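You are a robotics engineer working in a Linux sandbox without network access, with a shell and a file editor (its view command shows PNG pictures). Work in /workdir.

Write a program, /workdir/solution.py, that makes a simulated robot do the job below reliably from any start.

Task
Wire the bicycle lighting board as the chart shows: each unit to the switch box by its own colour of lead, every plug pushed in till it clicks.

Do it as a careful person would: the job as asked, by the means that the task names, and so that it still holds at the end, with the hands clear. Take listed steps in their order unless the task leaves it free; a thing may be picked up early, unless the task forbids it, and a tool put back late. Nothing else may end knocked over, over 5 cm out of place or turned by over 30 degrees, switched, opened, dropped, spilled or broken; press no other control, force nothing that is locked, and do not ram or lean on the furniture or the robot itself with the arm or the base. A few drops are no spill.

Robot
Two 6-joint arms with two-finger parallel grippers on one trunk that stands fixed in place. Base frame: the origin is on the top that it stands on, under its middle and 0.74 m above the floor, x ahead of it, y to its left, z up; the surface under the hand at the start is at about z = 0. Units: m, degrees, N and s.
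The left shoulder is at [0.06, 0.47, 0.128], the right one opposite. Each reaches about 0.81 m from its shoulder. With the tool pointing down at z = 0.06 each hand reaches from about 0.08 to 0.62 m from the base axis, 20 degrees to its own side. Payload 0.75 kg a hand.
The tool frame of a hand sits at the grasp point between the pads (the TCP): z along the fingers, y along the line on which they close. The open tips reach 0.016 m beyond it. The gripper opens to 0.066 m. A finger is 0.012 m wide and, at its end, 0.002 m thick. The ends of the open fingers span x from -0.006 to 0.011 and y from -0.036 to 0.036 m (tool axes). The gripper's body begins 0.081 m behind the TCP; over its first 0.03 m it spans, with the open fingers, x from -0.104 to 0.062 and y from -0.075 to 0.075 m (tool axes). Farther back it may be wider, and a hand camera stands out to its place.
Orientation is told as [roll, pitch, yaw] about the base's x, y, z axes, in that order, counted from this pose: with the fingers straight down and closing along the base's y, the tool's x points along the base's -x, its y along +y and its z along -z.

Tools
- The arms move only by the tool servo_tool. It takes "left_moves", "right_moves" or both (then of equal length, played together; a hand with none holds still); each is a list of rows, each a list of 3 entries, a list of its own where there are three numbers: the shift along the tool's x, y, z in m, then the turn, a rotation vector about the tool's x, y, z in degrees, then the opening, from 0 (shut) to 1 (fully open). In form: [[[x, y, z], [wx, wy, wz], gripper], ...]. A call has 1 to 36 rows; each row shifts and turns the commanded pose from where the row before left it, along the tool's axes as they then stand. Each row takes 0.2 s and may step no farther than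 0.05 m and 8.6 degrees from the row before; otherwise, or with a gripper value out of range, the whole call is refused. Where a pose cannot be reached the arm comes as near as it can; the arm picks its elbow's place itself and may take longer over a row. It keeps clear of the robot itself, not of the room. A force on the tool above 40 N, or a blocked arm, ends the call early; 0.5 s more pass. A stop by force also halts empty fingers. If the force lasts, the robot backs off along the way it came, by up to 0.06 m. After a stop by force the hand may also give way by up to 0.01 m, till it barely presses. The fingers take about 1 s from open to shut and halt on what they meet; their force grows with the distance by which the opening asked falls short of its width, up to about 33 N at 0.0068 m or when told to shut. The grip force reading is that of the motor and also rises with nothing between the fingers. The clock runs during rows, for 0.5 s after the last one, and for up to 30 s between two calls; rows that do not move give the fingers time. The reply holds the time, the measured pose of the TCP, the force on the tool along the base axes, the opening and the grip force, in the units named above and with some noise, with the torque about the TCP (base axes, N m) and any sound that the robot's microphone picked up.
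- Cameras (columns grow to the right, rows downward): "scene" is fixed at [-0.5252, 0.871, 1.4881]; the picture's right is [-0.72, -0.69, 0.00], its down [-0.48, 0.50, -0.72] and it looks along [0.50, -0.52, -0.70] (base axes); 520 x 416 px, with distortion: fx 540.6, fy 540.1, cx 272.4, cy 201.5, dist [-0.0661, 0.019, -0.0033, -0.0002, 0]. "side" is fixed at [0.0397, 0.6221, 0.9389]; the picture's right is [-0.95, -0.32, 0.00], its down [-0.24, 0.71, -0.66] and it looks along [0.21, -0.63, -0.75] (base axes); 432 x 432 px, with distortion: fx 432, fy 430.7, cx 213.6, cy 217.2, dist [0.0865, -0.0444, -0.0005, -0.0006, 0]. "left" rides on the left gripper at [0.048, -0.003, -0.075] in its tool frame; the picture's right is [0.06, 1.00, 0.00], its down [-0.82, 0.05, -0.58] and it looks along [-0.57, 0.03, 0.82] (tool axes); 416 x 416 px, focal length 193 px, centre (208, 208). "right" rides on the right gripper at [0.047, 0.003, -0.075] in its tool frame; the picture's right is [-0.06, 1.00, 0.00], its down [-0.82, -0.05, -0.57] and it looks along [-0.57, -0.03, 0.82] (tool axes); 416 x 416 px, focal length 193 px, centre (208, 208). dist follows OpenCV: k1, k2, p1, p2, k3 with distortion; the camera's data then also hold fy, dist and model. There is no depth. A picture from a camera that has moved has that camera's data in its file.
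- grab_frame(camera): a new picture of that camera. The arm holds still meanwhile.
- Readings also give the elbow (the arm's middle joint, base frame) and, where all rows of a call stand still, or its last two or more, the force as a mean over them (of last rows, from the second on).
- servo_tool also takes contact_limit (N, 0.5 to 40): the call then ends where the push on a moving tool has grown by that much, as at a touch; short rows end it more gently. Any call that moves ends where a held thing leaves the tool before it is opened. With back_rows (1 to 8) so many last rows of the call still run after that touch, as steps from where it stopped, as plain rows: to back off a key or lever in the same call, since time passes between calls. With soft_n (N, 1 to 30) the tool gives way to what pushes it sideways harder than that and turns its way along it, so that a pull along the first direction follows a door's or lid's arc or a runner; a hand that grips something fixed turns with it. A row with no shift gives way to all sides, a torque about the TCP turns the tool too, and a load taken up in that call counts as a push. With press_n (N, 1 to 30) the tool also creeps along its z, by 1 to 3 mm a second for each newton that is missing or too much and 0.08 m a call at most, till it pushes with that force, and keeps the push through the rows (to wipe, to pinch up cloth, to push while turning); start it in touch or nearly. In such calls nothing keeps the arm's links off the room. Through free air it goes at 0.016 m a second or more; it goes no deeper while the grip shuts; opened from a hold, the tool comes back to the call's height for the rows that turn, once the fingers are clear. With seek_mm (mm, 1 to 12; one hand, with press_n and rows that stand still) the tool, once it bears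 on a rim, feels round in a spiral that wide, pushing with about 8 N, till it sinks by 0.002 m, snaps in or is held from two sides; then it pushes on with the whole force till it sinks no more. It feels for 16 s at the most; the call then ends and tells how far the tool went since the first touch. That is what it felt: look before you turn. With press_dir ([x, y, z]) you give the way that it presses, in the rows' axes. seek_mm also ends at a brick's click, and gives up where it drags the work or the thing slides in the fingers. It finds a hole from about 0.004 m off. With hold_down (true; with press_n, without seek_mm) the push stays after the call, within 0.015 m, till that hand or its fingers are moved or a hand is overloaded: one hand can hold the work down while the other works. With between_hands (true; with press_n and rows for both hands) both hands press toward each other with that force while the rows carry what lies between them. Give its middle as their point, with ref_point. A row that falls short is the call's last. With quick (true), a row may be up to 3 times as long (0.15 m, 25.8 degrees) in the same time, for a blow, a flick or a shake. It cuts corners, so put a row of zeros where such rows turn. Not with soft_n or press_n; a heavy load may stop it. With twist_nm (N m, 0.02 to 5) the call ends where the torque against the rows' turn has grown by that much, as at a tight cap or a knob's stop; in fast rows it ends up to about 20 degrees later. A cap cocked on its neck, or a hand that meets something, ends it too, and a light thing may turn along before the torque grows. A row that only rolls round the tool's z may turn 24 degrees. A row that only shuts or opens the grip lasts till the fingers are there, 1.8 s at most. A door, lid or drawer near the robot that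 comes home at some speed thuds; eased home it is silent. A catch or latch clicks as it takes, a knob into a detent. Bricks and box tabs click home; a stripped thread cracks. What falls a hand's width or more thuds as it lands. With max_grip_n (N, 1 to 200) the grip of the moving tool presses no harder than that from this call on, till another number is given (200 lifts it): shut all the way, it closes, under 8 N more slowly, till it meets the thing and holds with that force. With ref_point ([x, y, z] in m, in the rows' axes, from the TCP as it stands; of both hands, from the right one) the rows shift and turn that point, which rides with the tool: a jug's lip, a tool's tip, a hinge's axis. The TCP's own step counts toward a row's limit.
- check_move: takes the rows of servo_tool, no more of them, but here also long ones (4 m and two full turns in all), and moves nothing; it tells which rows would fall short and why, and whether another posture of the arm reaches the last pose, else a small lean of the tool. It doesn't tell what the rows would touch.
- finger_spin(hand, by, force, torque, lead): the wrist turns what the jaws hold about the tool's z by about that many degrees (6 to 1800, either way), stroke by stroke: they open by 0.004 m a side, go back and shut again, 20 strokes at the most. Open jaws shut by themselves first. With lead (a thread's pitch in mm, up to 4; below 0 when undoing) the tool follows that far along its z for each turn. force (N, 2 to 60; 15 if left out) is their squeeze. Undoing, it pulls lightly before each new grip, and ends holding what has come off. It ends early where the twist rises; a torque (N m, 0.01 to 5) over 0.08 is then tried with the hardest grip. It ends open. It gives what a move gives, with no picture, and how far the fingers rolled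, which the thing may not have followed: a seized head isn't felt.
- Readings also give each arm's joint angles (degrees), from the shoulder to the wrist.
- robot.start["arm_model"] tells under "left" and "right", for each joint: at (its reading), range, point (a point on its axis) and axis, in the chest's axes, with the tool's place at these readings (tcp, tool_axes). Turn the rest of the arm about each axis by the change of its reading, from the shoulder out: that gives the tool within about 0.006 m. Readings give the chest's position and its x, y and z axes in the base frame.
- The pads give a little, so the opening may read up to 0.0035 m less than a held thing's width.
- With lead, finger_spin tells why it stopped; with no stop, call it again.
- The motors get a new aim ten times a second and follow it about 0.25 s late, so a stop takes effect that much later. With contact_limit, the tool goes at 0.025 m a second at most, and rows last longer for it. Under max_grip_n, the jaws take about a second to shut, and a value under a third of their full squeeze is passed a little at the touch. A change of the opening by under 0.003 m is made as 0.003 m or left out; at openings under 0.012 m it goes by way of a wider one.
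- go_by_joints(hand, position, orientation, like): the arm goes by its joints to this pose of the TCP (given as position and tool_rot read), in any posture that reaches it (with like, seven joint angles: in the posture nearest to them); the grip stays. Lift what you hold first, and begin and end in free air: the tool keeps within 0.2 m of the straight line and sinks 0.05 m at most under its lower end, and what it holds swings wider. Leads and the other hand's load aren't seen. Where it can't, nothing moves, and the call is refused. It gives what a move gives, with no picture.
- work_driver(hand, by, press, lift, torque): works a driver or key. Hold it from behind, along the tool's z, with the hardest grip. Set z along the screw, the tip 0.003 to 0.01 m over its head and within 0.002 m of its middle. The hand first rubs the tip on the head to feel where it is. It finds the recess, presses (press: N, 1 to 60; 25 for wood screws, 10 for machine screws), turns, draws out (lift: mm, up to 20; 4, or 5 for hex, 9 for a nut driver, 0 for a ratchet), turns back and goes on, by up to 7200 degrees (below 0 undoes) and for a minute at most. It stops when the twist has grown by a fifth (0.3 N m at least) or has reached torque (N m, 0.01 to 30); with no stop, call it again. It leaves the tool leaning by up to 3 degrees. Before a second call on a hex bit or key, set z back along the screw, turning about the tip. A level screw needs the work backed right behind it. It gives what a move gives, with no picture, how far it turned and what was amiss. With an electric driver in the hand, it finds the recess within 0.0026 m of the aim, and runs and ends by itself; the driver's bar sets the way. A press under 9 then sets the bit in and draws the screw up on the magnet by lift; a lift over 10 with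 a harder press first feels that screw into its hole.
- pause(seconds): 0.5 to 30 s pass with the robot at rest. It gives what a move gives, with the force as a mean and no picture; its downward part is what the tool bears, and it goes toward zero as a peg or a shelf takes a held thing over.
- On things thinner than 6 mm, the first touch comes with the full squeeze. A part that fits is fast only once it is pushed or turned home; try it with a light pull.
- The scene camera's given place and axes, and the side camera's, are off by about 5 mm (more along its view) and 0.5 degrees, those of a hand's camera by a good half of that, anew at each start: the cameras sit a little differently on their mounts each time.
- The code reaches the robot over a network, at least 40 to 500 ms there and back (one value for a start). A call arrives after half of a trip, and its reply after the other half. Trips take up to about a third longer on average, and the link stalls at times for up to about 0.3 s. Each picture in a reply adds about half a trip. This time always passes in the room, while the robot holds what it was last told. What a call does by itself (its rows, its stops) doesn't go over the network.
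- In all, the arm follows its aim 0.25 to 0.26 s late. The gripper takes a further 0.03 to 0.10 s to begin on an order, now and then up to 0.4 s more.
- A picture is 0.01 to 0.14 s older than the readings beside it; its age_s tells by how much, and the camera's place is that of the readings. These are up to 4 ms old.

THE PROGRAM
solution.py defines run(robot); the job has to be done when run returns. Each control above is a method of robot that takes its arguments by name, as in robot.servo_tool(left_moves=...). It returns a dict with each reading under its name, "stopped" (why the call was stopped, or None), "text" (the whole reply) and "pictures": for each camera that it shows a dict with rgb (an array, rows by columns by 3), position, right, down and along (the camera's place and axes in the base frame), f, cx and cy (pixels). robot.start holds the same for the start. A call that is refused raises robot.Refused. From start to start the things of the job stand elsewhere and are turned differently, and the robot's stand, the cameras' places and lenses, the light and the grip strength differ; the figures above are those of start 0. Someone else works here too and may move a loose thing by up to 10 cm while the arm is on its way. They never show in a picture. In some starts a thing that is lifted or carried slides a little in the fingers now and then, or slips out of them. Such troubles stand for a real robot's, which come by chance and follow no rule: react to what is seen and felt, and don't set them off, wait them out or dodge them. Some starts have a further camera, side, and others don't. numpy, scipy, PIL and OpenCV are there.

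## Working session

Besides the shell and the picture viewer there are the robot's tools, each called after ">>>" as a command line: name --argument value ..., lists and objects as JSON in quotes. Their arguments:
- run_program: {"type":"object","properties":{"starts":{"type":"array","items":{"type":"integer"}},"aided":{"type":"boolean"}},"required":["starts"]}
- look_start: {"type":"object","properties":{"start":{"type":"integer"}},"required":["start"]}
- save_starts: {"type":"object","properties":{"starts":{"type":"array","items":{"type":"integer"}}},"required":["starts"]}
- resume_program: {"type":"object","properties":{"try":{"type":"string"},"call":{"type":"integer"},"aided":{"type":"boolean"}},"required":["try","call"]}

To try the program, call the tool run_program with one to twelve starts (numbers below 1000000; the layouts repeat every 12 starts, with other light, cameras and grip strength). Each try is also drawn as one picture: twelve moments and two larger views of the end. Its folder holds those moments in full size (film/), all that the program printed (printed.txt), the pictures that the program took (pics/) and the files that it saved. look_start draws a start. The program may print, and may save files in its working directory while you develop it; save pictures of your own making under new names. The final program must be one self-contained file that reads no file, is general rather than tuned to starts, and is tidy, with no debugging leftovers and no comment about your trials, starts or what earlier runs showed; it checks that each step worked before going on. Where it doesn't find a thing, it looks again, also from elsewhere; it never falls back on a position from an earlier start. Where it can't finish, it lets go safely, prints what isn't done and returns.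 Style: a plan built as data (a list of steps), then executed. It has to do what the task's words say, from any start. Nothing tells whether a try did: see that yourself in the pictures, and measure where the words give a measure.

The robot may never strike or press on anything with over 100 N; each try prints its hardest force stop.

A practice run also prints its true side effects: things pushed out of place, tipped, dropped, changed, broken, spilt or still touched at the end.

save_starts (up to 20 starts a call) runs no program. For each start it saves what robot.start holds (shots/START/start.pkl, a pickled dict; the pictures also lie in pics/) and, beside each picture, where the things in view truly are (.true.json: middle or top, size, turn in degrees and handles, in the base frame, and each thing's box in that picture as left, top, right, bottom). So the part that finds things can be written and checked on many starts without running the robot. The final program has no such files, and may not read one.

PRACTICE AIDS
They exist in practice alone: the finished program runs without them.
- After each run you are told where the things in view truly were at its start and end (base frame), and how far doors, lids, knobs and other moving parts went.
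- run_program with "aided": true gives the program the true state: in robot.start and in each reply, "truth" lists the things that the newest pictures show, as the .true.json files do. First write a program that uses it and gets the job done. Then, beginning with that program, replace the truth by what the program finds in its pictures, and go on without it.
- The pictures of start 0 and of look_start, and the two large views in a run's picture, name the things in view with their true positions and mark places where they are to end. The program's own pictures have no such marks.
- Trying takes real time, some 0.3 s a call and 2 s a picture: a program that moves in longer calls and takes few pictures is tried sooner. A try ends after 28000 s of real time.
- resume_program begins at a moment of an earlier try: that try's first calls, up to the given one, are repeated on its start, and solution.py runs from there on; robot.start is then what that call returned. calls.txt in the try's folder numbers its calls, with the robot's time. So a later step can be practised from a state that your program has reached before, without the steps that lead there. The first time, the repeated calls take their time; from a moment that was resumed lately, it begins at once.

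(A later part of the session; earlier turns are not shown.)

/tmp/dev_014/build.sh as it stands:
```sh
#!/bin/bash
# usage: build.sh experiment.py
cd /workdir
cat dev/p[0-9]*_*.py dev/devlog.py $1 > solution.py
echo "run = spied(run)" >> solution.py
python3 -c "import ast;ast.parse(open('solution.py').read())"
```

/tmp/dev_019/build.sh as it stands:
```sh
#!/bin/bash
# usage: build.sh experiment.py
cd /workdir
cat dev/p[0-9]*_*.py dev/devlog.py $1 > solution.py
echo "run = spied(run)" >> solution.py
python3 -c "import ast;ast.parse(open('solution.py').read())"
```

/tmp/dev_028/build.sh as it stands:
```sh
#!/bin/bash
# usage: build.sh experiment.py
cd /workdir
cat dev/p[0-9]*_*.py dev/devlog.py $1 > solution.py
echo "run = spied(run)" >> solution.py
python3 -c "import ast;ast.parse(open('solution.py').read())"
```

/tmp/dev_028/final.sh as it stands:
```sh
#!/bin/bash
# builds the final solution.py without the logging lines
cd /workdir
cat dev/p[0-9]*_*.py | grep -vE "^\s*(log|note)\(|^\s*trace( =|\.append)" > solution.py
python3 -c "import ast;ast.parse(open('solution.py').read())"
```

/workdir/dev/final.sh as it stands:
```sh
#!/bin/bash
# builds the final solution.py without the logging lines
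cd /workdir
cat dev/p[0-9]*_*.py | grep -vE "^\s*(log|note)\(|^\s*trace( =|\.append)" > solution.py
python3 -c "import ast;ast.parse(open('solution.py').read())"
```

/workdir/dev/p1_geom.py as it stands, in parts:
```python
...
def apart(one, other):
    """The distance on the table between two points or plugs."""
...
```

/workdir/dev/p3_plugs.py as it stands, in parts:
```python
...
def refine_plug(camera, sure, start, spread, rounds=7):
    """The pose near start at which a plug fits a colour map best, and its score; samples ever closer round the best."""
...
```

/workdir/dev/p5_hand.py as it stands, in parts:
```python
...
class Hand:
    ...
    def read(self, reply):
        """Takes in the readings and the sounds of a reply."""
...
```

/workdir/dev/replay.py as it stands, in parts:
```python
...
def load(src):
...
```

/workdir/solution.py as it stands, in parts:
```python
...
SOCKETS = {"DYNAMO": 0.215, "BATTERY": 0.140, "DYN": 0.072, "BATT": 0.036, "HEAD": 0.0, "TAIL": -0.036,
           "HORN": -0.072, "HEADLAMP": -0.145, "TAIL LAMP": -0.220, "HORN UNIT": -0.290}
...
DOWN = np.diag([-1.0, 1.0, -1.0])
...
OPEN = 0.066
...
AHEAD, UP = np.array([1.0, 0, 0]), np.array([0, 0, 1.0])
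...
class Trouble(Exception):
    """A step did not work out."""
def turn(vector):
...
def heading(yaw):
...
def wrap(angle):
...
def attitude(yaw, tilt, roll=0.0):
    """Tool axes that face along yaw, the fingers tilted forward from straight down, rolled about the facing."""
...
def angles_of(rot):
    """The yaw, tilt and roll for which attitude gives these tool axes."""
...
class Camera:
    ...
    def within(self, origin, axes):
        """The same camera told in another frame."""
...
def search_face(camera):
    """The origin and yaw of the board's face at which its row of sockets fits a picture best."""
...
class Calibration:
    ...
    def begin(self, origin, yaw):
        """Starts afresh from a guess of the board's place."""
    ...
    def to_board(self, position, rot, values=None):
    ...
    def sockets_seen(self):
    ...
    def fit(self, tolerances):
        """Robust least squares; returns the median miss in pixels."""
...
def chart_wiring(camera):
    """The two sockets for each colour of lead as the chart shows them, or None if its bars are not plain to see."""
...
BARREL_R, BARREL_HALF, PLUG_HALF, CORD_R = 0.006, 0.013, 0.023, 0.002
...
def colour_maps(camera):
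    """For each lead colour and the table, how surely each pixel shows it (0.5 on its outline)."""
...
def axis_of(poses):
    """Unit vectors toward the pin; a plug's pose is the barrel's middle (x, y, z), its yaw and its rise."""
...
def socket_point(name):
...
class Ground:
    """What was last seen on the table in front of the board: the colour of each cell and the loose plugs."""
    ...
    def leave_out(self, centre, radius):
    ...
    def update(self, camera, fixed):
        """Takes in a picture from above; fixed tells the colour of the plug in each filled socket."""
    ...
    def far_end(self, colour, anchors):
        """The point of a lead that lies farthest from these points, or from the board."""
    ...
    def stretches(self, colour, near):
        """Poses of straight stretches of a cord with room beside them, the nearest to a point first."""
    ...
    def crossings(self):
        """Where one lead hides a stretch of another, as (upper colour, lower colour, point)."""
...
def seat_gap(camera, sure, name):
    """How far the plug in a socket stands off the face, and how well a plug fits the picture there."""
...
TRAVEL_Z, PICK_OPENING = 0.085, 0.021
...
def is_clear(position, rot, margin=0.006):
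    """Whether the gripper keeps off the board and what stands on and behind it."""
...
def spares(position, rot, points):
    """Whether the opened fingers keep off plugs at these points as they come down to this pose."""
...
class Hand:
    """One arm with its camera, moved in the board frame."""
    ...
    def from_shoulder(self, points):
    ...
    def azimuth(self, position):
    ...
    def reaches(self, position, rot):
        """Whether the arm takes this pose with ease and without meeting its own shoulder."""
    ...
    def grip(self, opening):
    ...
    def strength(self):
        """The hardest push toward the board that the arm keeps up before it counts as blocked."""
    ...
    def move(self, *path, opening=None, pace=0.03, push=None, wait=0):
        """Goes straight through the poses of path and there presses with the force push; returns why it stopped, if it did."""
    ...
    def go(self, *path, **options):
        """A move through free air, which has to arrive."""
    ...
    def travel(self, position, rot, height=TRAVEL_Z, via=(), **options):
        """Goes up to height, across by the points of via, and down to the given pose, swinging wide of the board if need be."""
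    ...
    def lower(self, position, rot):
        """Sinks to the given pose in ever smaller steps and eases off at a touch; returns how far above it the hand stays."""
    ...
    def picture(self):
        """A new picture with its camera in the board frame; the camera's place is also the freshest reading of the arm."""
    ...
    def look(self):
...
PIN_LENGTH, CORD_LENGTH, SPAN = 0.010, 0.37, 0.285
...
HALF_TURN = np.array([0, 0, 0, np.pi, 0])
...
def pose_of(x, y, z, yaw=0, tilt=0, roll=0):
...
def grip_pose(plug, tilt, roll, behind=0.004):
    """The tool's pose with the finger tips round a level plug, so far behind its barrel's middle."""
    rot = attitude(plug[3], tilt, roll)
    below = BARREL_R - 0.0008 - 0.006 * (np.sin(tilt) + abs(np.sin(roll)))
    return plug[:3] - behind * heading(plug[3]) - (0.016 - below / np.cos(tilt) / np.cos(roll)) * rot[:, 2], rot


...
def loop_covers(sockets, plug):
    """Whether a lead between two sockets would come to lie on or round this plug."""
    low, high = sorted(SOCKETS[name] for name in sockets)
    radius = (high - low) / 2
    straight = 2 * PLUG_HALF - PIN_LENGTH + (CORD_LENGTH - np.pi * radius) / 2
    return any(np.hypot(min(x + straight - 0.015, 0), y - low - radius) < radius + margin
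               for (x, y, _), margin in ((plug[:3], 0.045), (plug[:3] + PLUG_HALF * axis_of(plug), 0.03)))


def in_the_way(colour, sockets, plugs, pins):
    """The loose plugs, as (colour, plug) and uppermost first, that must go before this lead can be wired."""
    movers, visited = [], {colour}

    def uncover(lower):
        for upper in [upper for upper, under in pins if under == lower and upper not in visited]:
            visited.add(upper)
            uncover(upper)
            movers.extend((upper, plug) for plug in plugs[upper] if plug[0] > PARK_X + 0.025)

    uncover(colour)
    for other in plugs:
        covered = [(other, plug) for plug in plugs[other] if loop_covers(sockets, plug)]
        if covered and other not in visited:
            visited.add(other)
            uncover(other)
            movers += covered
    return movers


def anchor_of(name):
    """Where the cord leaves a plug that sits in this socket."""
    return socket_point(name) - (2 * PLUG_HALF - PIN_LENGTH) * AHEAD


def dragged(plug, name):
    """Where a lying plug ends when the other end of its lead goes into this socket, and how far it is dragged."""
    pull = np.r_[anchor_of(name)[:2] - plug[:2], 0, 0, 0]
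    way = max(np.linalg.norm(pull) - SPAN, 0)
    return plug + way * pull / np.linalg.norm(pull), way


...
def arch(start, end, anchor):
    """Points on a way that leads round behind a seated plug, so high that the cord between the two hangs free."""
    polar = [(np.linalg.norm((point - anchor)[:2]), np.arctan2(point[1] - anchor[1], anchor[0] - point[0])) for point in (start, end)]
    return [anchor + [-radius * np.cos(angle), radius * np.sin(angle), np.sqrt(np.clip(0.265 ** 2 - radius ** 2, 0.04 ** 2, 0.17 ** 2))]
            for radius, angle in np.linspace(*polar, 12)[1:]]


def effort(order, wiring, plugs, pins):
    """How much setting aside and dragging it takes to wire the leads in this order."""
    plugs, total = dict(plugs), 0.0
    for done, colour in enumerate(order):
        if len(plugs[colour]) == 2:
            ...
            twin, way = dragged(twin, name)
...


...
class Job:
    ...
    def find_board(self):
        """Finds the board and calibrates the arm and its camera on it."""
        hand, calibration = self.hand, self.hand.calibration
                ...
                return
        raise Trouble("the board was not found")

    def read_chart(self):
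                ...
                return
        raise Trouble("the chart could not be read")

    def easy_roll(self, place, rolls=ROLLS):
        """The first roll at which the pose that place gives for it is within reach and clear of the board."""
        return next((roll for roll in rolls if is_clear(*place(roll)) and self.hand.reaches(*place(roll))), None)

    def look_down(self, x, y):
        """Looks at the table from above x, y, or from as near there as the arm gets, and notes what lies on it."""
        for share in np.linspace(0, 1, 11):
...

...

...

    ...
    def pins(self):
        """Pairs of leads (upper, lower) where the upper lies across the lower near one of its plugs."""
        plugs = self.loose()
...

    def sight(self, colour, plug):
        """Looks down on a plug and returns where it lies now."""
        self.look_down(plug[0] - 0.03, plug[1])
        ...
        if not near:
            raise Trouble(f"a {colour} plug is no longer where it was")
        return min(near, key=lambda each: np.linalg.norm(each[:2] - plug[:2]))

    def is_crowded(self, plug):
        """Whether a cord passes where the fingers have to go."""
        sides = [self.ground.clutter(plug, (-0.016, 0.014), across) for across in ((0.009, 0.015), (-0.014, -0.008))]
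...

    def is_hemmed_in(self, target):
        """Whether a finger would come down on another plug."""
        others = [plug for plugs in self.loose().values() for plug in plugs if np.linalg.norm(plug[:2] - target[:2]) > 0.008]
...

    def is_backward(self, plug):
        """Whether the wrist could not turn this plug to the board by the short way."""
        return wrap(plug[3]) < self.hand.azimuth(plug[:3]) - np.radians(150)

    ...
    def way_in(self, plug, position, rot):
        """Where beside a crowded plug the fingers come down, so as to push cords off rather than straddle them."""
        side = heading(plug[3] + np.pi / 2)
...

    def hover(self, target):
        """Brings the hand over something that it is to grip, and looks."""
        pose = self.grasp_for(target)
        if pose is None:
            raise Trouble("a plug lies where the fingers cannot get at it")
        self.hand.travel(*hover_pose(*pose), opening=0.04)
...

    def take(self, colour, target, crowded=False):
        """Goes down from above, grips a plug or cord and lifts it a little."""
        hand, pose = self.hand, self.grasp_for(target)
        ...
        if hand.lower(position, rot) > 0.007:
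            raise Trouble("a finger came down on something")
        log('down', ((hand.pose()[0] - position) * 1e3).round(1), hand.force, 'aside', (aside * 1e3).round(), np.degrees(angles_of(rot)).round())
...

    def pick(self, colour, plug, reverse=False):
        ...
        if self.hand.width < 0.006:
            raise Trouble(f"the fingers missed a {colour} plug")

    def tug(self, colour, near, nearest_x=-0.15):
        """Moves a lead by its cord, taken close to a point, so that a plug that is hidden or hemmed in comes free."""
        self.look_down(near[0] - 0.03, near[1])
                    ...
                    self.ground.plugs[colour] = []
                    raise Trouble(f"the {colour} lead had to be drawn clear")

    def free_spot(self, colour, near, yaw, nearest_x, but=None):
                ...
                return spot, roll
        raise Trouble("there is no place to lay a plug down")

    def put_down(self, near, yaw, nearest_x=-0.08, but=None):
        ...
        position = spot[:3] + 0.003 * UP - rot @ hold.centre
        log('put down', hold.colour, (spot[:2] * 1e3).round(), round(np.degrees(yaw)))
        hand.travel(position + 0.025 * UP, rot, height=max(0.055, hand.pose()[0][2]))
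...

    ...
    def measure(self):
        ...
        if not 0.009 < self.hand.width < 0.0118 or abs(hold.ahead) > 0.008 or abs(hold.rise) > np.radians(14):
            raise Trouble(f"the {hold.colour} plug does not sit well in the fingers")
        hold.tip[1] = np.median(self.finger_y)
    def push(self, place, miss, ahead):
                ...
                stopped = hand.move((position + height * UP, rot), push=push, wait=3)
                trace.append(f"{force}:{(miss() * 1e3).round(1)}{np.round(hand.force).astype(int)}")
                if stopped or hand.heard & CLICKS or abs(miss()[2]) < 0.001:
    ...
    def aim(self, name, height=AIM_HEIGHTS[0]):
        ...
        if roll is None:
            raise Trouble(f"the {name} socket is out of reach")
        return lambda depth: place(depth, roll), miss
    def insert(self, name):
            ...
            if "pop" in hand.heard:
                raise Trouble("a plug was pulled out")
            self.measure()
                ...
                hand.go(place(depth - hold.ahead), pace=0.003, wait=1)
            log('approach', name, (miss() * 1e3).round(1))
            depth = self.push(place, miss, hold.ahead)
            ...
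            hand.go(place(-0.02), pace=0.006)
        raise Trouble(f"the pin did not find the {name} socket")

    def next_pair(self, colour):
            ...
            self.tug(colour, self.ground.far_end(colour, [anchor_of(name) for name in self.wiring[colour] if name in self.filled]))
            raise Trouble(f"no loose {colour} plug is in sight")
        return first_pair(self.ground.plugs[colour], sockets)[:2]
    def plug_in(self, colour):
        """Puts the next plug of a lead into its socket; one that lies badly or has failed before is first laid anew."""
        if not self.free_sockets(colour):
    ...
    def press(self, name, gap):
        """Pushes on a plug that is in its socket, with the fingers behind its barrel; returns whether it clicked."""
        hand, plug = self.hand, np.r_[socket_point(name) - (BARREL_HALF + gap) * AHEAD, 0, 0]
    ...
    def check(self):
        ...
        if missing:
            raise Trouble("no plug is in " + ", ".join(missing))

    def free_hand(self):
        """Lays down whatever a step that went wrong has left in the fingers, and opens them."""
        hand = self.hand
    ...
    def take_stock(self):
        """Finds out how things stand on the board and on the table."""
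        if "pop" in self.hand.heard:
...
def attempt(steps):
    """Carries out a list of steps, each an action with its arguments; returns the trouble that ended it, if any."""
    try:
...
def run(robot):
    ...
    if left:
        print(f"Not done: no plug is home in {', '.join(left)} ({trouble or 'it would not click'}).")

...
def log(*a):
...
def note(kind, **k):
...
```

```bash
cd /workdir; cat > dev/p6_job.py <<'E'


# ---------------------------------------------------------------------------------------------------------------------
# Choosing what to take, and in which order
# ---------------------------------------------------------------------------------------------------------------------

# Plugs that are in the way are laid behind this line.
PARK_X = -0.24


def anchor_of(name):
    """Where the cord leaves a plug that sits in this socket."""
    return socket_point(name) - (2 * PLUG_HALF - PIN_LENGTH) * AHEAD


def loop_covers(sockets, plug):
    """Whether a lead between two sockets would come to lie on or round this plug."""
    low, high = sorted(SOCKETS[name] for name in sockets)
    radius = (high - low) / 2
    straight = 2 * PLUG_HALF - PIN_LENGTH + (CORD_LENGTH - np.pi * radius) / 2
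    return any(np.hypot(min(x + straight - 0.015, 0), y - low - radius) < radius + margin
               for (x, y, _), margin in ((plug[:3], 0.045), (plug[:3] + PLUG_HALF * axis_of(plug), 0.03)))


def in_the_way(colour, sockets, plugs, overlaps):
    """The loose plugs, as (colour, plug) and uppermost first, that must go before this lead can be wired."""
    movers, visited = [], {colour}

    def uncover(lower):
        for upper in [upper for upper, under in overlaps if under == lower and upper not in visited]:
            visited.add(upper)
            uncover(upper)
            movers.extend((upper, plug) for plug in plugs[upper] if plug[0] > PARK_X + 0.025)

    uncover(colour)
    for other in plugs:
        covered = [(other, plug) for plug in plugs[other] if loop_covers(sockets, plug)]
        if covered and other not in visited:
            visited.add(other)
            uncover(other)
            movers += covered
    return movers


def dragged(plug, name):
    """Where a lying plug ends when the other end of its lead goes into this socket, and how far it is dragged."""
    pull = np.r_[anchor_of(name)[:2] - plug[:2], 0, 0, 0]
    way = max(np.linalg.norm(pull) - SPAN, 0)
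    return plug + way * pull / np.linalg.norm(pull), way


def first_pair(plugs, sockets):
    """The plug to take first, its socket, and the other plug, which the cord is to leave without dragging it far."""
    plugs, sockets = sorted(plugs, key=lambda plug: plug[1]), sorted(sockets, key=SOCKETS.get)
    leftward = SOCKETS[sockets[-1]] - plugs[0][1] > plugs[-1][1] - SOCKETS[sockets[0]]
    ahead, behind = (-1, 0) if leftward else (0, -1)
    _, way = dragged(plugs[behind], sockets[ahead])
    return plugs[ahead], sockets[ahead if way < 0.02 else behind], plugs[behind]


def effort(order, wiring, plugs, overlaps):
    """How much setting aside and dragging it takes to wire the leads in this order."""
    plugs, total = dict(plugs), 0.0
    for done, colour in enumerate(order):
        if len(plugs[colour]) == 2:
            _, name, twin = first_pair(plugs[colour], wiring[colour])
            twin, way = dragged(twin, name)
            total += 20 * way * sum(loop_covers(wiring[other], twin) for other in order[:done])
        for other, plug in in_the_way(colour, wiring[colour], plugs, overlaps):
            parked = np.array([PARK_X, max(plug[1], -0.15), BARREL_R, 0, 0])
            total += 0.15 + abs(plug[0] - parked[0]) + 4 * abs(plug[1] - parked[1])
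            plugs[other] = [parked if each is plug else each for each in plugs[other]]
            overlaps = [pair for pair in overlaps if pair[0] != other]
        plugs[colour], overlaps = [], [pair for pair in overlaps if colour not in pair]
    return total


def arch(start, end, anchor):
    """Points on a way that leads round behind a seated plug, so high that the cord between the two hangs free."""
    ends = [(apart(point, anchor), np.arctan2(point[1] - anchor[1], anchor[0] - point[0])) for point in (start, end)]
    radius, angle = np.linspace(*ends, 12)[1:].T
    height = np.sqrt(np.clip(0.265 ** 2 - radius ** 2, 0.04 ** 2, 0.17 ** 2))
    return anchor + np.c_[-radius * np.cos(angle), radius * np.sin(angle), height]


def grip_pose(plug, tilt, roll, behind=0.004):
    """The tool's pose with the finger tips round a level plug, so far behind its barrel's middle."""
    rot = attitude(plug[3], tilt, roll)
    below = BARREL_R - 0.0008 - 0.006 * (np.sin(tilt) + abs(np.sin(roll)))
    return plug[:3] - behind * heading(plug[3]) - (0.016 - below / np.cos(tilt) / np.cos(roll)) * rot[:, 2], rot


def hover_pose(position, rot):
    """The pose from which the camera has a close look at what is to be gripped."""
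    return position - 0.05 * rot[:, 2] + 0.022 * heading(angles_of(rot)[0]), rot


class Hold:
    """How a plug sits in the fingers.

    centre and tip are its barrel's middle and its pin's tip in the tool frame, and tilt is the hand's tilt at which
    it is level. ahead and rise tell how far it was seen to sit forward of that place, and to point upward.
    """

    def __init__(self, colour, plug, position, rot):
        axis = rot.T @ heading(plug[3])
        self.colour, self.tilt = colour, np.arctan2(axis[2], -axis[0])
        self.centre = rot.T @ (plug[:3] - position) * [1, 0, 1]
        self.level = attitude(0, self.tilt)
        self.tip = self.centre + PLUG_HALF * self.level[0]
        self.ahead = self.rise = np.inf


# ---------------------------------------------------------------------------------------------------------------------
# The job
# ---------------------------------------------------------------------------------------------------------------------

# Poses of the hand as x, y, z and, in degrees, yaw, tilt and roll. Those of the search are in the base frame.
SEARCH_POSES = [(0.30, -0.18, 0.2, 0, 25), (0.34, -0.14, 0.22, 0, 25), (0.24, -0.1, 0.2, 0, 25),
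                (0.26, -0.3, 0.22, 10, 30)]
BOARD_POSES = [(-0.12, -0.03, 0.13, 0, 25), (-0.12, -0.2, 0.11, 20, 20, 10), (-0.12, -0.06, 0.06, 0, 35),
               (-0.12, 0.09, 0.09, -15, 15, 12), (-0.10, 0.02, 0.06, 20, 15, -10), (-0.07, -0.02, 0.045, 0, 15),
               (-0.11, -0.24, 0.06, -20, 12, -10)]
CHART_POSES = [(-0.10, -0.035, 0.2, 0, 45), (-0.06, -0.02, 0.25, 0, 55), (-0.15, 0.05, 0.22, -8, 50)]
REST_POSE = (-0.15, -0.2, 0.3)
# Places from which the camera looks down on the table, and the one within easiest reach.
VIEWS = [(-0.095, -0.2), (-0.095, 0.1), (-0.2, 0.1), (-0.305, 0.12), (-0.305, -0.07), (-0.2, -0.18)]
EASY_VIEW, VIEW_HEIGHT = (-0.18, -0.03), 0.27
# Attitudes of the fingers for a grip, in the order in which they are preferred.
TILTS, ROLLS = np.radians([20, 27, 35, 42]), np.radians([0, 10, -10, 20, -20, 30, -30])
# Heights above a socket's middle at which the pin is aimed, one after the other.
AIM_HEIGHTS = (-0.0008, -0.0033, 0.0017)
# A push as (force in N, height of the hand): it grows, then rocks the plug down and up, and ends with the hardest.
PUSHES = ([(force, 0) for force in range(1, 20, 2)]
          + [(19, 0.001 * mm) for mm in (-1, -2, -3, -4, -2, 0, 1, 2, 3, 4, 2, 0)] + [(22, -0.001), (25, -0.001)])
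CLICKS = {"snap", "click"}
# A plug is home if it has clicked and shows within SEATED_GAP of the face, or within FLUSH_GAP after the hardest push.
SEATED_GAP, FLUSH_GAP = 0.0022, 0.0012
MAX_ROUNDS, MAX_PRESSES, MAX_MOVES_ASIDE = 30, 6, 6


class Job:
    """The steps of the job, and what is known while it goes on. A step that does not work out raises Trouble."""

    def __init__(self, robot):
        self.hand, self.ground, self.hold = Hand(robot, "right"), Ground(), None
        # The two sockets of each colour; the colour that each socket was given, and holds now; the finished sockets.
        self.wiring, self.given, self.filled, self.home = {}, {}, {}, set()
        # How often something was tried, where cords were tugged, and how far off the middle held plugs were seen.
        self.count, self.tugged, self.finger_y = Counter(), [], []

    # Looking

    def find_board(self):
        """Finds the board and calibrates the arm and its camera on it."""
        hand, calibration = self.hand, self.hand.calibration
        for pose in SEARCH_POSES:
            calibration.begin(np.zeros(3), 0.0)
            hand.go(pose_of(*pose), wait=2)
            calibration.begin(*search_face(hand.picture()))
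            hand.look()
            if calibration.sockets_seen() < 3:
                continue
            for view in BOARD_POSES:
                hand.go(pose_of(*view), wait=2)
                hand.look()
            log('face', calibration.prior[12:], calibration.sockets_seen(), calibration.fit([0.5]))
            if calibration.sockets_seen() >= len(SOCKETS) - 2 and calibration.fit([0.5]) < 0.4:
                for foot, radius in ((hand.chain.points[0], 0.125), (np.zeros(3), 0.055)):
                    self.ground.leave_out(calibration.to_board(foot, DOWN)[0], radius)
                return
        raise Trouble("the board was not found")

    def read_chart(self):
        for pose in CHART_POSES:
            self.hand.travel(*pose_of(*pose))
            self.wiring = chart_wiring(self.hand.picture())
            if self.wiring:
                return
        raise Trouble("the chart could not be read")

    def easy_roll(self, place, rolls=ROLLS):
        """The first roll at which the pose that place gives for it is within reach and clear of the board."""
        return next((roll for roll in rolls if is_clear(*place(roll)) and self.hand.reaches(*place(roll))), None)

    def look_down(self, x, y):
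        """Looks at the table from above x, y, or from as near there as the arm gets, and notes what lies on it."""
        for eye in np.linspace((x, y, VIEW_HEIGHT), (*EASY_VIEW, VIEW_HEIGHT), 11):

            def place(roll):
                rot = attitude(0, np.radians(5), roll)
                return eye - rot @ self.hand.calibration.mounted.position, rot

            roll = self.easy_roll(place, ROLLS[:5])
            if roll is not None:
                self.hand.travel(*place(roll), opening=OPEN)
                break
        camera = self.hand.look()
        self.ground.update(camera, self.filled)
        note('down', cam=camera.__dict__, filled=dict(self.filled))
        return camera

    def survey(self):
        for view in VIEWS:
            self.look_down(*view)
        log('SURVEY', {c: [(*(p[:2] * 1e3).round().astype(int).tolist(), round(np.degrees(p[3]))) for p in v] for c, v in self.ground.plugs.items() if v}, self.overlaps())
        note('survey')

    def sight(self, colour, plug):
        """Looks down on a plug and returns where it lies now."""
        self.look_down(plug[0] - 0.03, plug[1])
        near = [each for each in self.ground.plugs[colour] if apart(each, plug) < 0.05]
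        if not near:
            raise Trouble(f"a {colour} plug is no longer where it was")
        return min(near, key=lambda each: apart(each, plug))

    # Judging what was seen

    def free_sockets(self, colour):
        return [name for name in self.wiring[colour] if name not in self.filled]

    def anchors(self, colour):
        return [anchor_of(name) for name in self.wiring[colour] if name in self.filled]

    def loose(self):
        """The lying plugs of the leads that are not finished."""
        return {colour: plugs if self.free_sockets(colour) else [] for colour, plugs in self.ground.plugs.items()}

    def overlaps(self):
        """Pairs of leads (upper, lower) where the upper lies across the lower near one of its plugs."""
        plugs = self.loose()
        return sorted({(upper, lower) for upper, lower, point in self.ground.crossings()
                       if any(apart(plug, point) < 0.11 for plug in plugs[lower])})

    def is_crowded(self, plug):
        """Whether a cord passes where the fingers have to go."""
        sides = ((0.009, 0.015), (-0.014, -0.008))
        return any(self.ground.clutter(plug, (-0.016, 0.014), across) > 18 for across in sides)

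    def is_hemmed_in(self, target):
        """Whether a finger would come down on another plug."""
        others = [plug for plugs in self.loose().values() for plug in plugs if apart(plug, target) > 0.008]
        points = [plug[:3] + np.outer(np.linspace(-PLUG_HALF, BARREL_HALF, 10), axis_of(plug)) for plug in others]
        along, across, _ = ((np.reshape(points, (-1, 3)) - target[:3]) @ turn(target[3] * UP)).T
        return ((abs(along + 0.004) < 0.011) & (abs(across) < PICK_OPENING / 2 + 0.005)).any()

    def is_backward(self, plug):
        """Whether the wrist could not turn this plug to the board by the short way."""
        return wrap(plug[3]) < self.hand.azimuth(plug[:3]) - np.radians(150)

    def can_grip(self, position, rot):
        seated = [socket_point(name) - back * AHEAD for name in self.filled for back in (0.006, 0.02, 0.034)]
        return (is_clear(position, rot) and spares(position, rot, np.reshape(seated, (-1, 3)))
                and self.hand.reaches(position, rot))

    def grasps(self, plug):
        """The poses from which the fingers get at a lying plug, the most upright first."""
        poses = (grip_pose(plug, tilt, roll) for tilt in TILTS for roll in ROLLS[:5])
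        return (pose for pose in poses if self.can_grip(*pose) and self.can_grip(*hover_pose(*pose)))

    def grasp_for(self, plug):
        for pose in self.grasps(plug):
            return pose
        raise Trouble("a plug lies where the fingers cannot get at it")

    def way_in(self, plug, position, rot):
        """Where beside a crowded plug the fingers come down, so as to push cords off rather than straddle them."""

        def clutter(offset):
            return self.ground.clutter(plug, (-0.03, 0.008), (offset - 0.014, offset + 0.014))

        side = heading(plug[3] + np.pi / 2)
        offsets = [offset for offset in (0.025, -0.025, 0.035, -0.035) if self.can_grip(position + offset * side, rot)]
        return side * min(offsets, default=0, key=clutter)

    def free_spot(self, near, yaw, nearest_x, but):
        """A place for the held plug close to near and behind nearest_x, with room for the fingers, and their roll."""
        colour = self.hold.colour
        points, room = self.ground.points[5::10, 5::10], self.ground.room(but)[5::10, 5::10]
        for twin in self.ground.plugs[colour]:
            room = np.minimum(room, np.linalg.norm(points - twin[:3], axis=-1) - 0.02)
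        cost = apart(points, near) + 6 * np.maximum(0.028 - room, 0)
        for name in set(self.wiring[colour]) & set(self.filled):
            cost += 6 * np.maximum(np.linalg.norm(points - socket_point(name), axis=-1) - 0.3, 0)
        x, y, _ = np.moveaxis(points, -1, 0)
        allowed = (x > -0.29) & (x < nearest_x + 0.005) & (y > -0.33) & (y < 0.25)
        allowed &= self.hand.from_shoulder(points) > 0.22
        for point in points[allowed][np.argsort(cost[allowed])[:300]]:
            spot = np.r_[point[:2], BARREL_R, yaw, 0]
            roll = self.easy_roll(lambda roll: grip_pose(spot, self.hold.tilt, roll), ROLLS[:3])
            if roll is not None:
                return spot, roll
        raise Trouble("there is no place to lay a plug down")

    # Handling the leads on the table

    def hover(self, target):
        """Brings the hand over something that it is to grip, and looks."""
        self.hand.travel(*hover_pose(*self.grasp_for(target)), opening=0.04)
        return self.hand.look()

    def take(self, colour, target, crowded=False):
        """Goes down from above, grips a plug or cord and lifts it a little."""
        hand, (position, rot) = self.hand, self.grasp_for(target)
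        position = position - rot[:, 1] * np.median(self.finger_y or [0])
        entry = position + (self.way_in(target, position, rot) if crowded else 0)
        hand.go((entry + 0.045 * UP, rot), (entry + 0.02 * UP, rot), opening=PICK_OPENING, pace=0.015, wait=1)
        hand.go((position + 0.02 * UP, rot), (position + 0.014 * UP, rot), pace=0.008, wait=1)
        if hand.lower(position, rot) > 0.007:
            raise Trouble("a finger came down on something")
        log('down', ((hand.pose()[0] - position) * 1e3).round(1), hand.force, 'aside', ((entry - position) * 1e3).round(), np.degrees(angles_of(rot)).round())
        hand.grip(0.0)
        position, rot = hand.pose()
        self.hold = Hold(colour, target, position, rot)
        log('grip', hand.width, (self.hold.centre * 1e3).round(1), np.degrees(self.hold.tilt).round(1))
        hand.go((position + 0.02 * UP, rot), pace=0.01, wait=1)

    def pick(self, colour, plug, reverse=False):
        """Grips a lying plug, with reverse from its pin's side."""
        flip, crowded = reverse * HALF_TURN, self.is_crowded(plug)
        camera = self.hover(plug + flip)
        seen, score = refine_plug(camera, colour_maps(camera)[colour], plug, [0.003, 0.003, 0, 0.08, 0])
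        log('hover', colour, (plug[:2] * 1e3).round(), round(np.degrees(plug[3])), ((seen - plug)[:2] * 1e3).round(1), round(np.degrees(seen[3] - plug[3])), round(score, 2), 'crowded', crowded)
        note('hover', cam=camera.__dict__, plug=plug, seen=seen, colour=colour)
        if score < 0.25:
            raise Trouble(f"a {colour} plug is no longer where it was")
        self.ground.plugs[colour] = [each for each in self.ground.plugs[colour] if apart(each, plug) > 0.012]
        self.take(colour, seen + flip, crowded)
        if self.hand.width < 0.006:
            raise Trouble(f"the fingers missed a {colour} plug")

    def put_down(self, near, yaw, nearest_x, but=None):
        """Lays what is held on a free spot and lets go of it; returns the spot."""
        hand, hold = self.hand, self.hold
        spot, roll = self.free_spot(near, yaw, nearest_x, but)
        rot = attitude(yaw, hold.tilt, roll)
        position = spot[:3] + 0.003 * UP - rot @ hold.centre
        log('put down', hold.colour, (spot[:2] * 1e3).round(), round(np.degrees(yaw)))
        hand.travel(position + 0.025 * UP, rot, height=max(0.055, hand.pose()[0][2]))
        hand.lower(position, rot)
        self.let_go()
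        self.ground.plugs[hold.colour].append(spot)
        return spot

    def let_go(self):
        hand, self.hold = self.hand, None
        hand.grip(max(PICK_OPENING, hand.opening))
        position, rot = hand.pose()
        hand.move((position - 0.04 * rot[:, 2], rot), pace=0.012)

    def tug(self, colour, near):
        """Moves a lead by its cord, taken close to a point, so that a plug that is hidden or hemmed in comes free."""
        self.look_down(near[0] - 0.03, near[1])
        for stretch in self.ground.stretches(colour, near):
            if any(apart(stretch, earlier) < 0.02 for earlier in self.tugged[-3:]):
                continue
            for target in (stretch, stretch + HALF_TURN):
                if not self.is_backward(target) and not self.is_hemmed_in(target) and any(self.grasps(target)):
                    log('TUG', colour, (target[:2] * 1e3).round(), round(np.degrees(target[3])))
                    self.tugged.append(stretch)
                    self.hover(target)
                    self.take(colour, target)
                    self.put_down(target, wrap(target[3]), np.clip(target[0] - 0.07, -0.27, -0.15))
                    self.ground.plugs[colour] = []
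                    raise Trouble(f"the {colour} lead had to be drawn clear")

    def shift(self, colour, plug, nearest_x=-0.08, but=None):
        """Moves a plug to a free spot and turns it some way toward the board; returns the spot."""
        reverse = self.is_backward(plug)
        if self.is_hemmed_in(plug) or not any(self.grasps(plug + reverse * HALF_TURN)):
            self.tug(colour, plug[:3] - 0.05 * heading(plug[3]))
        self.pick(colour, plug, reverse)
        yaw = wrap(plug[3])
        yaw -= np.clip(yaw, *np.radians([-90, 90] if reverse else [-30, 30]))
        return self.put_down(plug, yaw + np.pi * reverse, nearest_x, but)

    def clear_way(self, colour):
        """Moves back the plugs of other leads that this lead would cover or drag along."""
        for _ in range(3):
            movers = in_the_way(colour, self.wiring[colour], self.loose(), self.overlaps())
            movers = [(other, plug) for other, plug in movers if self.count["aside", other] < MAX_MOVES_ASIDE]
            if not movers:
                return
            for other, plug in movers:
                self.count["aside", other] += 1
                self.shift(other, self.sight(other, plug), PARK_X, but=other)
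            self.survey()

    # Plugging in

    def measure(self):
        """Looks at the held plug, notes how far it sits off its expected place, and checks the grip."""
        camera, hold = self.hand.picture(), self.hold
        position, rot = self.hand.pose()
        sure, local = colour_maps(camera)[hold.colour], camera.within(position, rot @ hold.level.T)
        expected = np.r_[hold.level @ hold.centre, 0, 0]
        seen, score = refine_plug(local, sure, expected, [0.002, 0.0015, 0, 0, 0.05], rounds=9)
        note('held', cam=camera.__dict__, pose=(position, rot), hold=dict(hold.__dict__))
        log('in hand', ((seen - expected)[:2] * 1e3).round(1), np.degrees(seen[4]).round(1), round(score, 2), self.hand.width)
        if score > 0.17:
            hold.ahead, hold.rise = seen[0] - expected[0], seen[4]
            self.finger_y.append(seen[1])
        if not 0.009 < self.hand.width < 0.0118 or abs(hold.ahead) > 0.008 or abs(hold.rise) > np.radians(14):
            raise Trouble(f"the {hold.colour} plug does not sit well in the fingers")
        hold.tip[1] = np.median(self.finger_y)

    def aim(self, hold, name, height=AIM_HEIGHTS[0]):
        """Two functions: the tool's pose with the pin at a depth in a socket, and the pin's place from its mouth."""
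        socket = socket_point(name) + height * UP

        def place(depth, roll):
            rot = attitude(0, hold.tilt, roll)
            return socket + depth * AHEAD - rot @ hold.tip, rot

        def miss():
            position, rot = self.hand.pose()
            return position + rot @ hold.tip - socket

        roll = self.easy_roll(lambda roll: place(PIN_LENGTH, roll))
        if roll is None:
            raise Trouble(f"the {name} socket is out of reach")
        return lambda depth: place(depth, roll), miss

    def push(self, place, miss, ahead):
        """Presses the held plug into its socket ever harder; returns whether it clicked, and how deep its pin went."""
        hand, lift = self.hand, 0.0
        hand.heard -= CLICKS
        trace = []
        for force, height in PUSHES:
            # While the pin enters, a force is repeated till an upward or downward push has set the hand's height right.
            for _ in range(3 if 7 <= force <= 11 else 1):
                lift = np.clip(lift - 600 * (miss()[2] - height), -5, 5)
                position, rot = place(miss()[0] + 0.001)
                push = min(force, hand.strength()) * AHEAD + lift * UP
                stopped = hand.move((position + height * UP, rot), push=push, wait=3)
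                trace.append(f"{force}:{(miss() * 1e3).round(1)}{np.round(hand.force).astype(int)}")
                if stopped or hand.heard & CLICKS or abs(miss()[2]) < 0.001:
                    break
            depth = miss()[0] + ahead
            missed, slipping = force >= 13 and depth < 0.002, depth > 1.5 * PIN_LENGTH
            if stopped or hand.heard & CLICKS or missed or slipping:
                break
        log('PUSH', bool(hand.heard & {'snap'}), round(depth * 1e3, 1), ' '.join(trace))
        if hand.heard & CLICKS and not stopped:
            hand.move(place(miss()[0] + 0.001), push=min(force, hand.strength() - 2) * AHEAD + lift * UP, wait=3)
            log('bottom', (miss() * 1e3).round(1), hand.force)
        hand.move(hand.pose(), push=np.zeros(3), wait=1)
        return bool(hand.heard & CLICKS), depth

    def insert(self, name):
        """Carries the held plug to a socket, pushes it in and lets go; returns whether it clicked."""
        hand, hold, anchors = self.hand, self.hold, self.anchors(self.hold.colour)
        for height in AIM_HEIGHTS:
            place, miss = self.aim(hold, name, height)
            here, (position, rot) = hand.pose()[0], place(-0.09)
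            crosses = anchors and (here[1] - anchors[0][1]) * (position[1] - anchors[0][1]) < 0
            hand.travel(position + 0.025 * UP, rot, via=arch(here, position, anchors[0]) if crosses else ())
            log('carried', bool(crosses))
            if "pop" in hand.heard:
                raise Trouble("a plug was pulled out")
            self.measure()
            hand.go(place(-0.03 - hold.ahead), place(-0.016 - hold.ahead), pace=0.012, wait=1)
            for gap in (0.010, 0.006, 0.003):
                hand.go(place(-gap - hold.ahead), pace=0.003, wait=1)
            log('approach', name, (miss() * 1e3).round(1))
            clicked, depth = self.push(place, miss, hold.ahead)
            if clicked or depth > 0.003:
                self.filled[name] = self.given[name] = hold.colour
                self.let_go()
                return clicked
            hand.go(place(-0.02), pace=0.006)
        raise Trouble(f"the pin did not find the {name} socket")

    def next_pair(self, colour):
        """The plug and the socket to join next; a plug that is not in sight is looked for, and drawn out by its cord."""
        sockets = self.free_sockets(colour)
        for view in VIEWS:
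            if len(self.ground.plugs[colour]) < len(sockets):
                self.look_down(*view)
        if not self.ground.plugs[colour]:
            self.tug(colour, self.ground.far_end(colour, self.anchors(colour)))
            raise Trouble(f"no loose {colour} plug is in sight")
        return first_pair(self.ground.plugs[colour], sockets)[:2]

    def plug_in(self, colour):
        """Puts the next plug of a lead into its socket; one that lies badly or has failed before is first laid anew."""
        if not self.free_sockets(colour):
            return
        plug, name = self.next_pair(colour)
        log('PLUG', colour, name)
        self.count["try", name] += 1
        plug = self.sight(colour, plug)
        if self.count["try", name] % 4 == 0:
            self.tug(colour, plug[:3] - 0.05 * heading(plug[3]))
        if self.count["try", name] > 1 and plug[0] > -0.17:
            plug = self.sight(colour, self.shift(colour, plug, -0.2))
        for _ in range(2):
            if self.is_crowded(plug) or self.is_backward(plug) or not any(self.grasps(plug)):
                plug = self.sight(colour, self.shift(colour, plug))
        self.pick(colour, plug)
        self.measure()
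        if self.insert(name):
            self.home.add(name)
        self.ground.plugs[colour] = []
        if name not in self.home or "pop" in self.hand.heard:
            self.check()

    # Checking and putting right

    def seat(self, name, camera):
        """How far the plug in a socket stands off the face, or None; a doubtful one is also seen from both sides."""
        views = [seat_gap(camera, self.given[name], name)]
        if views[0][0] > SEATED_GAP or views[0][1] < 0.45:
            cameras = [self.look_down(-0.06, SOCKETS[name] + side) for side in (-0.06, 0.05)]
            views += [seat_gap(camera, self.given[name], name) for camera in cameras]
        gap, score = np.median(views, 0)
        log('SEAT', name, [(round(float(g) * 1e3, 1), round(float(s), 2)) for g, s in views])
        return gap if score > 0.25 and gap < 0.9 * PIN_LENGTH else None

    def press(self, name, gap):
        """Pushes on a plug that is in its socket, with the fingers behind its barrel; returns whether it clicked."""
        hand, plug = self.hand, np.r_[socket_point(name) - (BARREL_HALF + gap) * AHEAD, 0, 0]
        position, rot = grip_pose(plug, TILTS[0], 0, behind=0.021)
        hold = Hold(self.given[name], plug, position + 0.006 * rot[:, 2], rot)
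        hold.tip[1] = np.median(self.finger_y)
        place, miss = self.aim(hold, name)
        position, rot = place(PIN_LENGTH - gap)
        hand.travel(position - 0.04 * rot[:, 2], rot, opening=PICK_OPENING)
        for back in (0.015, 0.005, 0.0):
            hand.go((position - back * rot[:, 2], rot), pace=0.008, wait=1)
        hand.grip(0.0)
        log('PRESS', name, gap, hand.width)
        clicked = hand.width > 0.002 and self.push(place, miss, 0)[0]
        self.let_go()
        return clicked

    def check(self):
        """Makes sure that every plug put in so far is still there, and presses home those that are not home."""
        self.hand.heard.discard("pop")
        gaps, missing, seen_to = {}, [], -np.inf
        for name in sorted(self.given, key=SOCKETS.get):
            if SOCKETS[name] > seen_to:
                y = min(SOCKETS[name] + 0.07, max(SOCKETS[other] for other in self.given))
                camera, seen_to = self.look_down(-0.06, y), y + 0.08
            gaps[name] = self.seat(name, camera)
        for name, gap in gaps.items():
            if gap is None or gap > SEATED_GAP:
                self.home.discard(name)
            while gap is not None and name not in self.home and self.count["press", name] < MAX_PRESSES:
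                self.count["press", name] += 1
                allowed = SEATED_GAP if self.press(name, gap) else FLUSH_GAP
                gap = self.seat(name, self.look_down(-0.06, SOCKETS[name]))
                if gap is not None and gap <= allowed:
                    self.home.add(name)
            if gap is not None:
                self.filled[name] = self.given[name]
            elif self.filled.pop(name, None):
                missing.append(name)
        if missing:
            raise Trouble("no plug is in " + ", ".join(missing))

    def free_hand(self):
        """Lays down whatever a step that went wrong has left in the fingers, and opens them."""
        hand = self.hand
        if self.hold and hand.width > 0.006:
            position, rot = hand.pose()
            execute([(self.put_down, position, angles_of(rot)[0], -0.12)])
        if self.hold or hand.opening < PICK_OPENING:
            self.let_go()

    def take_stock(self):
        """Finds out how things stand on the board and on the table."""
        if "pop" in self.hand.heard:
            self.check()
        self.survey()

    def rest(self):
        self.hand.travel(*pose_of(*REST_POSE), opening=OPEN)

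    def plan(self):
        """The steps that are left: a lead that is begun first, then the others in the order that disturbs least."""
        plugs, overlaps = self.loose(), self.overlaps()
        begun = [colour for colour in self.wiring if len(self.free_sockets(colour)) == 1]
        others = [colour for colour in self.wiring if len(self.free_sockets(colour)) == 2]
        orders = [begun + list(rest) for rest in permutations(others)]
        order = min(orders, key=lambda order: effort(order, self.wiring, plugs, overlaps))
        log('ORDER', order)
        steps = []
        for colour in order:
            steps += [(self.clear_way, colour)]
            steps += [(self.plug_in, colour)] * len(self.free_sockets(colour))
            steps += [(self.survey,)] if colour != order[-1] else []
        return steps + [(self.check,)]


def execute(steps):
    """Carries out a list of steps, each an action with its arguments; returns the trouble that ended it, if any."""
    try:
        for action, *arguments in steps:
            action(*arguments)
    except Trouble as trouble:
        log('TROUBLE', trouble)
        return trouble
    return None


def run(robot):
    job = Job(robot)
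    trouble = execute([(job.find_board,), (job.read_chart,)])
    if not trouble:
        for _ in range(MAX_ROUNDS):
            trouble = execute([(job.free_hand,), (job.take_stock,)]) or execute(job.plan())
            if not trouble:
                break
        execute([(job.free_hand,), (job.rest,)])
    left = [name for name in SOCKETS if name not in job.home]
    if left:
        print(f"Not done: no plug is home in {', '.join(left)} ({trouble or 'it would not click'}).")
E
bash dev/build.sh dev/e0.py; cp solution.py /tmp/dev_build.py; bash dev/final.sh; awk 'length>120{print FILENAME": "FNR": "length}' solution.py; wc -l solution.py; cp solution.py /tmp/final_build.py
time (python3 dev/replay.py /tmp/dev_build.py 025_start1200 025_start8406 025_start9607 025_start3602 & python3 dev/replay.py /tmp/dev_build.py 025_start10808 025_start2401 025_start7205 025_start12009; wait)
```

```text
solution.py: 1273: 121
1411 solution.py
025_start1200 ended 577 of 577 worst 4.763550665032312e-15
025_start10808 ended 655 of 655 worst 3.2805789335066393e-15
025_start2401 ended 580 of 580 worst 2.1982199047143602e-15
025_start8406 ended 778 of 778 worst 2.908263907475117e-15
025_start7205 ended 559 of 559 worst 3.559273101944038e-15
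025_start9607 ended 675 of 675 worst 3.322645977799077e-15
025_start12009 ended 635 of 635 worst 3.191891195797325e-15
025_start3602 ended 575 of 575 worst 3.076098403775873e-15
real	3m46.387s
user	6m51.356s
sys	0m8.007s
```

```bash
cd /workdir; python3 - <<'E'
import pickle,glob,numpy as np,collections,json
c=collections.Counter(); fs=[]
for f in sorted(glob.glob('shots/*/start.pkl')):
    s=pickle.load(open(f,'rb')); p=s['pictures']['right']
    c[(tuple(sorted(p.keys())),p['rgb'].shape,p['cx'],p['cy'])]+=1; fs.append(round(p['f'],1))
print(c); print(sorted(fs))
c=collections.Counter(); fs=[]
for d in sorted(glob.glob('runs/02*')):
    js=sorted(glob.glob(d+'/pics/*right*.json'))
    js=[j for j in js if 'true' not in j]
    if js:
        p=json.load(open(js[0])); c[tuple(sorted(p.keys()))]+=1; fs.append(round(p['f'],1))
print(c); print(sorted(set(fs)))
E
```

```text
Counter({(('age_s', 'along', 'cx', 'cy', 'down', 'f', 'position', 'rgb', 'right'), (416, 416, 3), 208.0, 208.0): 32})
[192.9, 192.9, 192.9, 192.9, 192.9, 192.9, 192.9, 192.9, 192.9, 192.9, 192.9, 192.9, 192.9, 192.9, 192.9, 192.9, 192.9, 192.9, 192.9, 192.9, 192.9, 192.9, 192.9, 192.9, 192.9, 192.9, 192.9, 192.9, 192.9, 192.9, 192.9, 192.9]
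Counter({('age_s', 'along', 'cx', 'cy', 'down', 'f', 'position', 'right'): 44})
[192.9]
```

```bash
cd /workdir; python3 - <<'E'
p='dev/p6_job.py'; s=open(p).read()
s=s.replace('''            if "pop" in hand.heard:
                raise Trouble("a plug was pulled out")
            self.measure()''','''            self.listen()
            self.measure()''')
s=s.replace('''    # Checking and putting right

''','''    # Checking and putting right

    def listen(self):
        if "pop" in self.hand.heard:
            raise Trouble("a plug was pulled out")

''')
s=s.replace('''        return steps + [(self.check,)]''','''        return steps + [(self.check,), (self.rest,), (self.listen,)]''')
s=s.replace('''            if not trouble:
                break
        execute([(job.free_hand,), (job.rest,)])
''','''            if not trouble:
                break
        else:
            execute([(job.free_hand,), (job.rest,)])
''')
s=s.replace('''"""The plug and the socket to join next; a plug that is not in sight is looked for, and drawn out by its cord."""''','''"""The plug and the socket to join next; a plug out of sight is looked for, and drawn out by its cord."""''')
open(p,'w').write(s)
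E
tail -18 dev/p6_job.py; bash dev/build.sh dev/e0.py
```

```text
        log('TROUBLE', trouble)
        return trouble
    return None


def run(robot):
    job = Job(robot)
    trouble = execute([(job.find_board,), (job.read_chart,)])
    if not trouble:
        for _ in range(MAX_ROUNDS):
            trouble = execute([(job.free_hand,), (job.take_stock,)]) or execute(job.plan())
            if not trouble:
                break
        else:
            execute([(job.free_hand,), (job.rest,)])
    left = [name for name in SOCKETS if name not in job.home]
    if left:
        print(f"Not done: no plug is home in {', '.join(left)} ({trouble or 'it would not click'}).")
```

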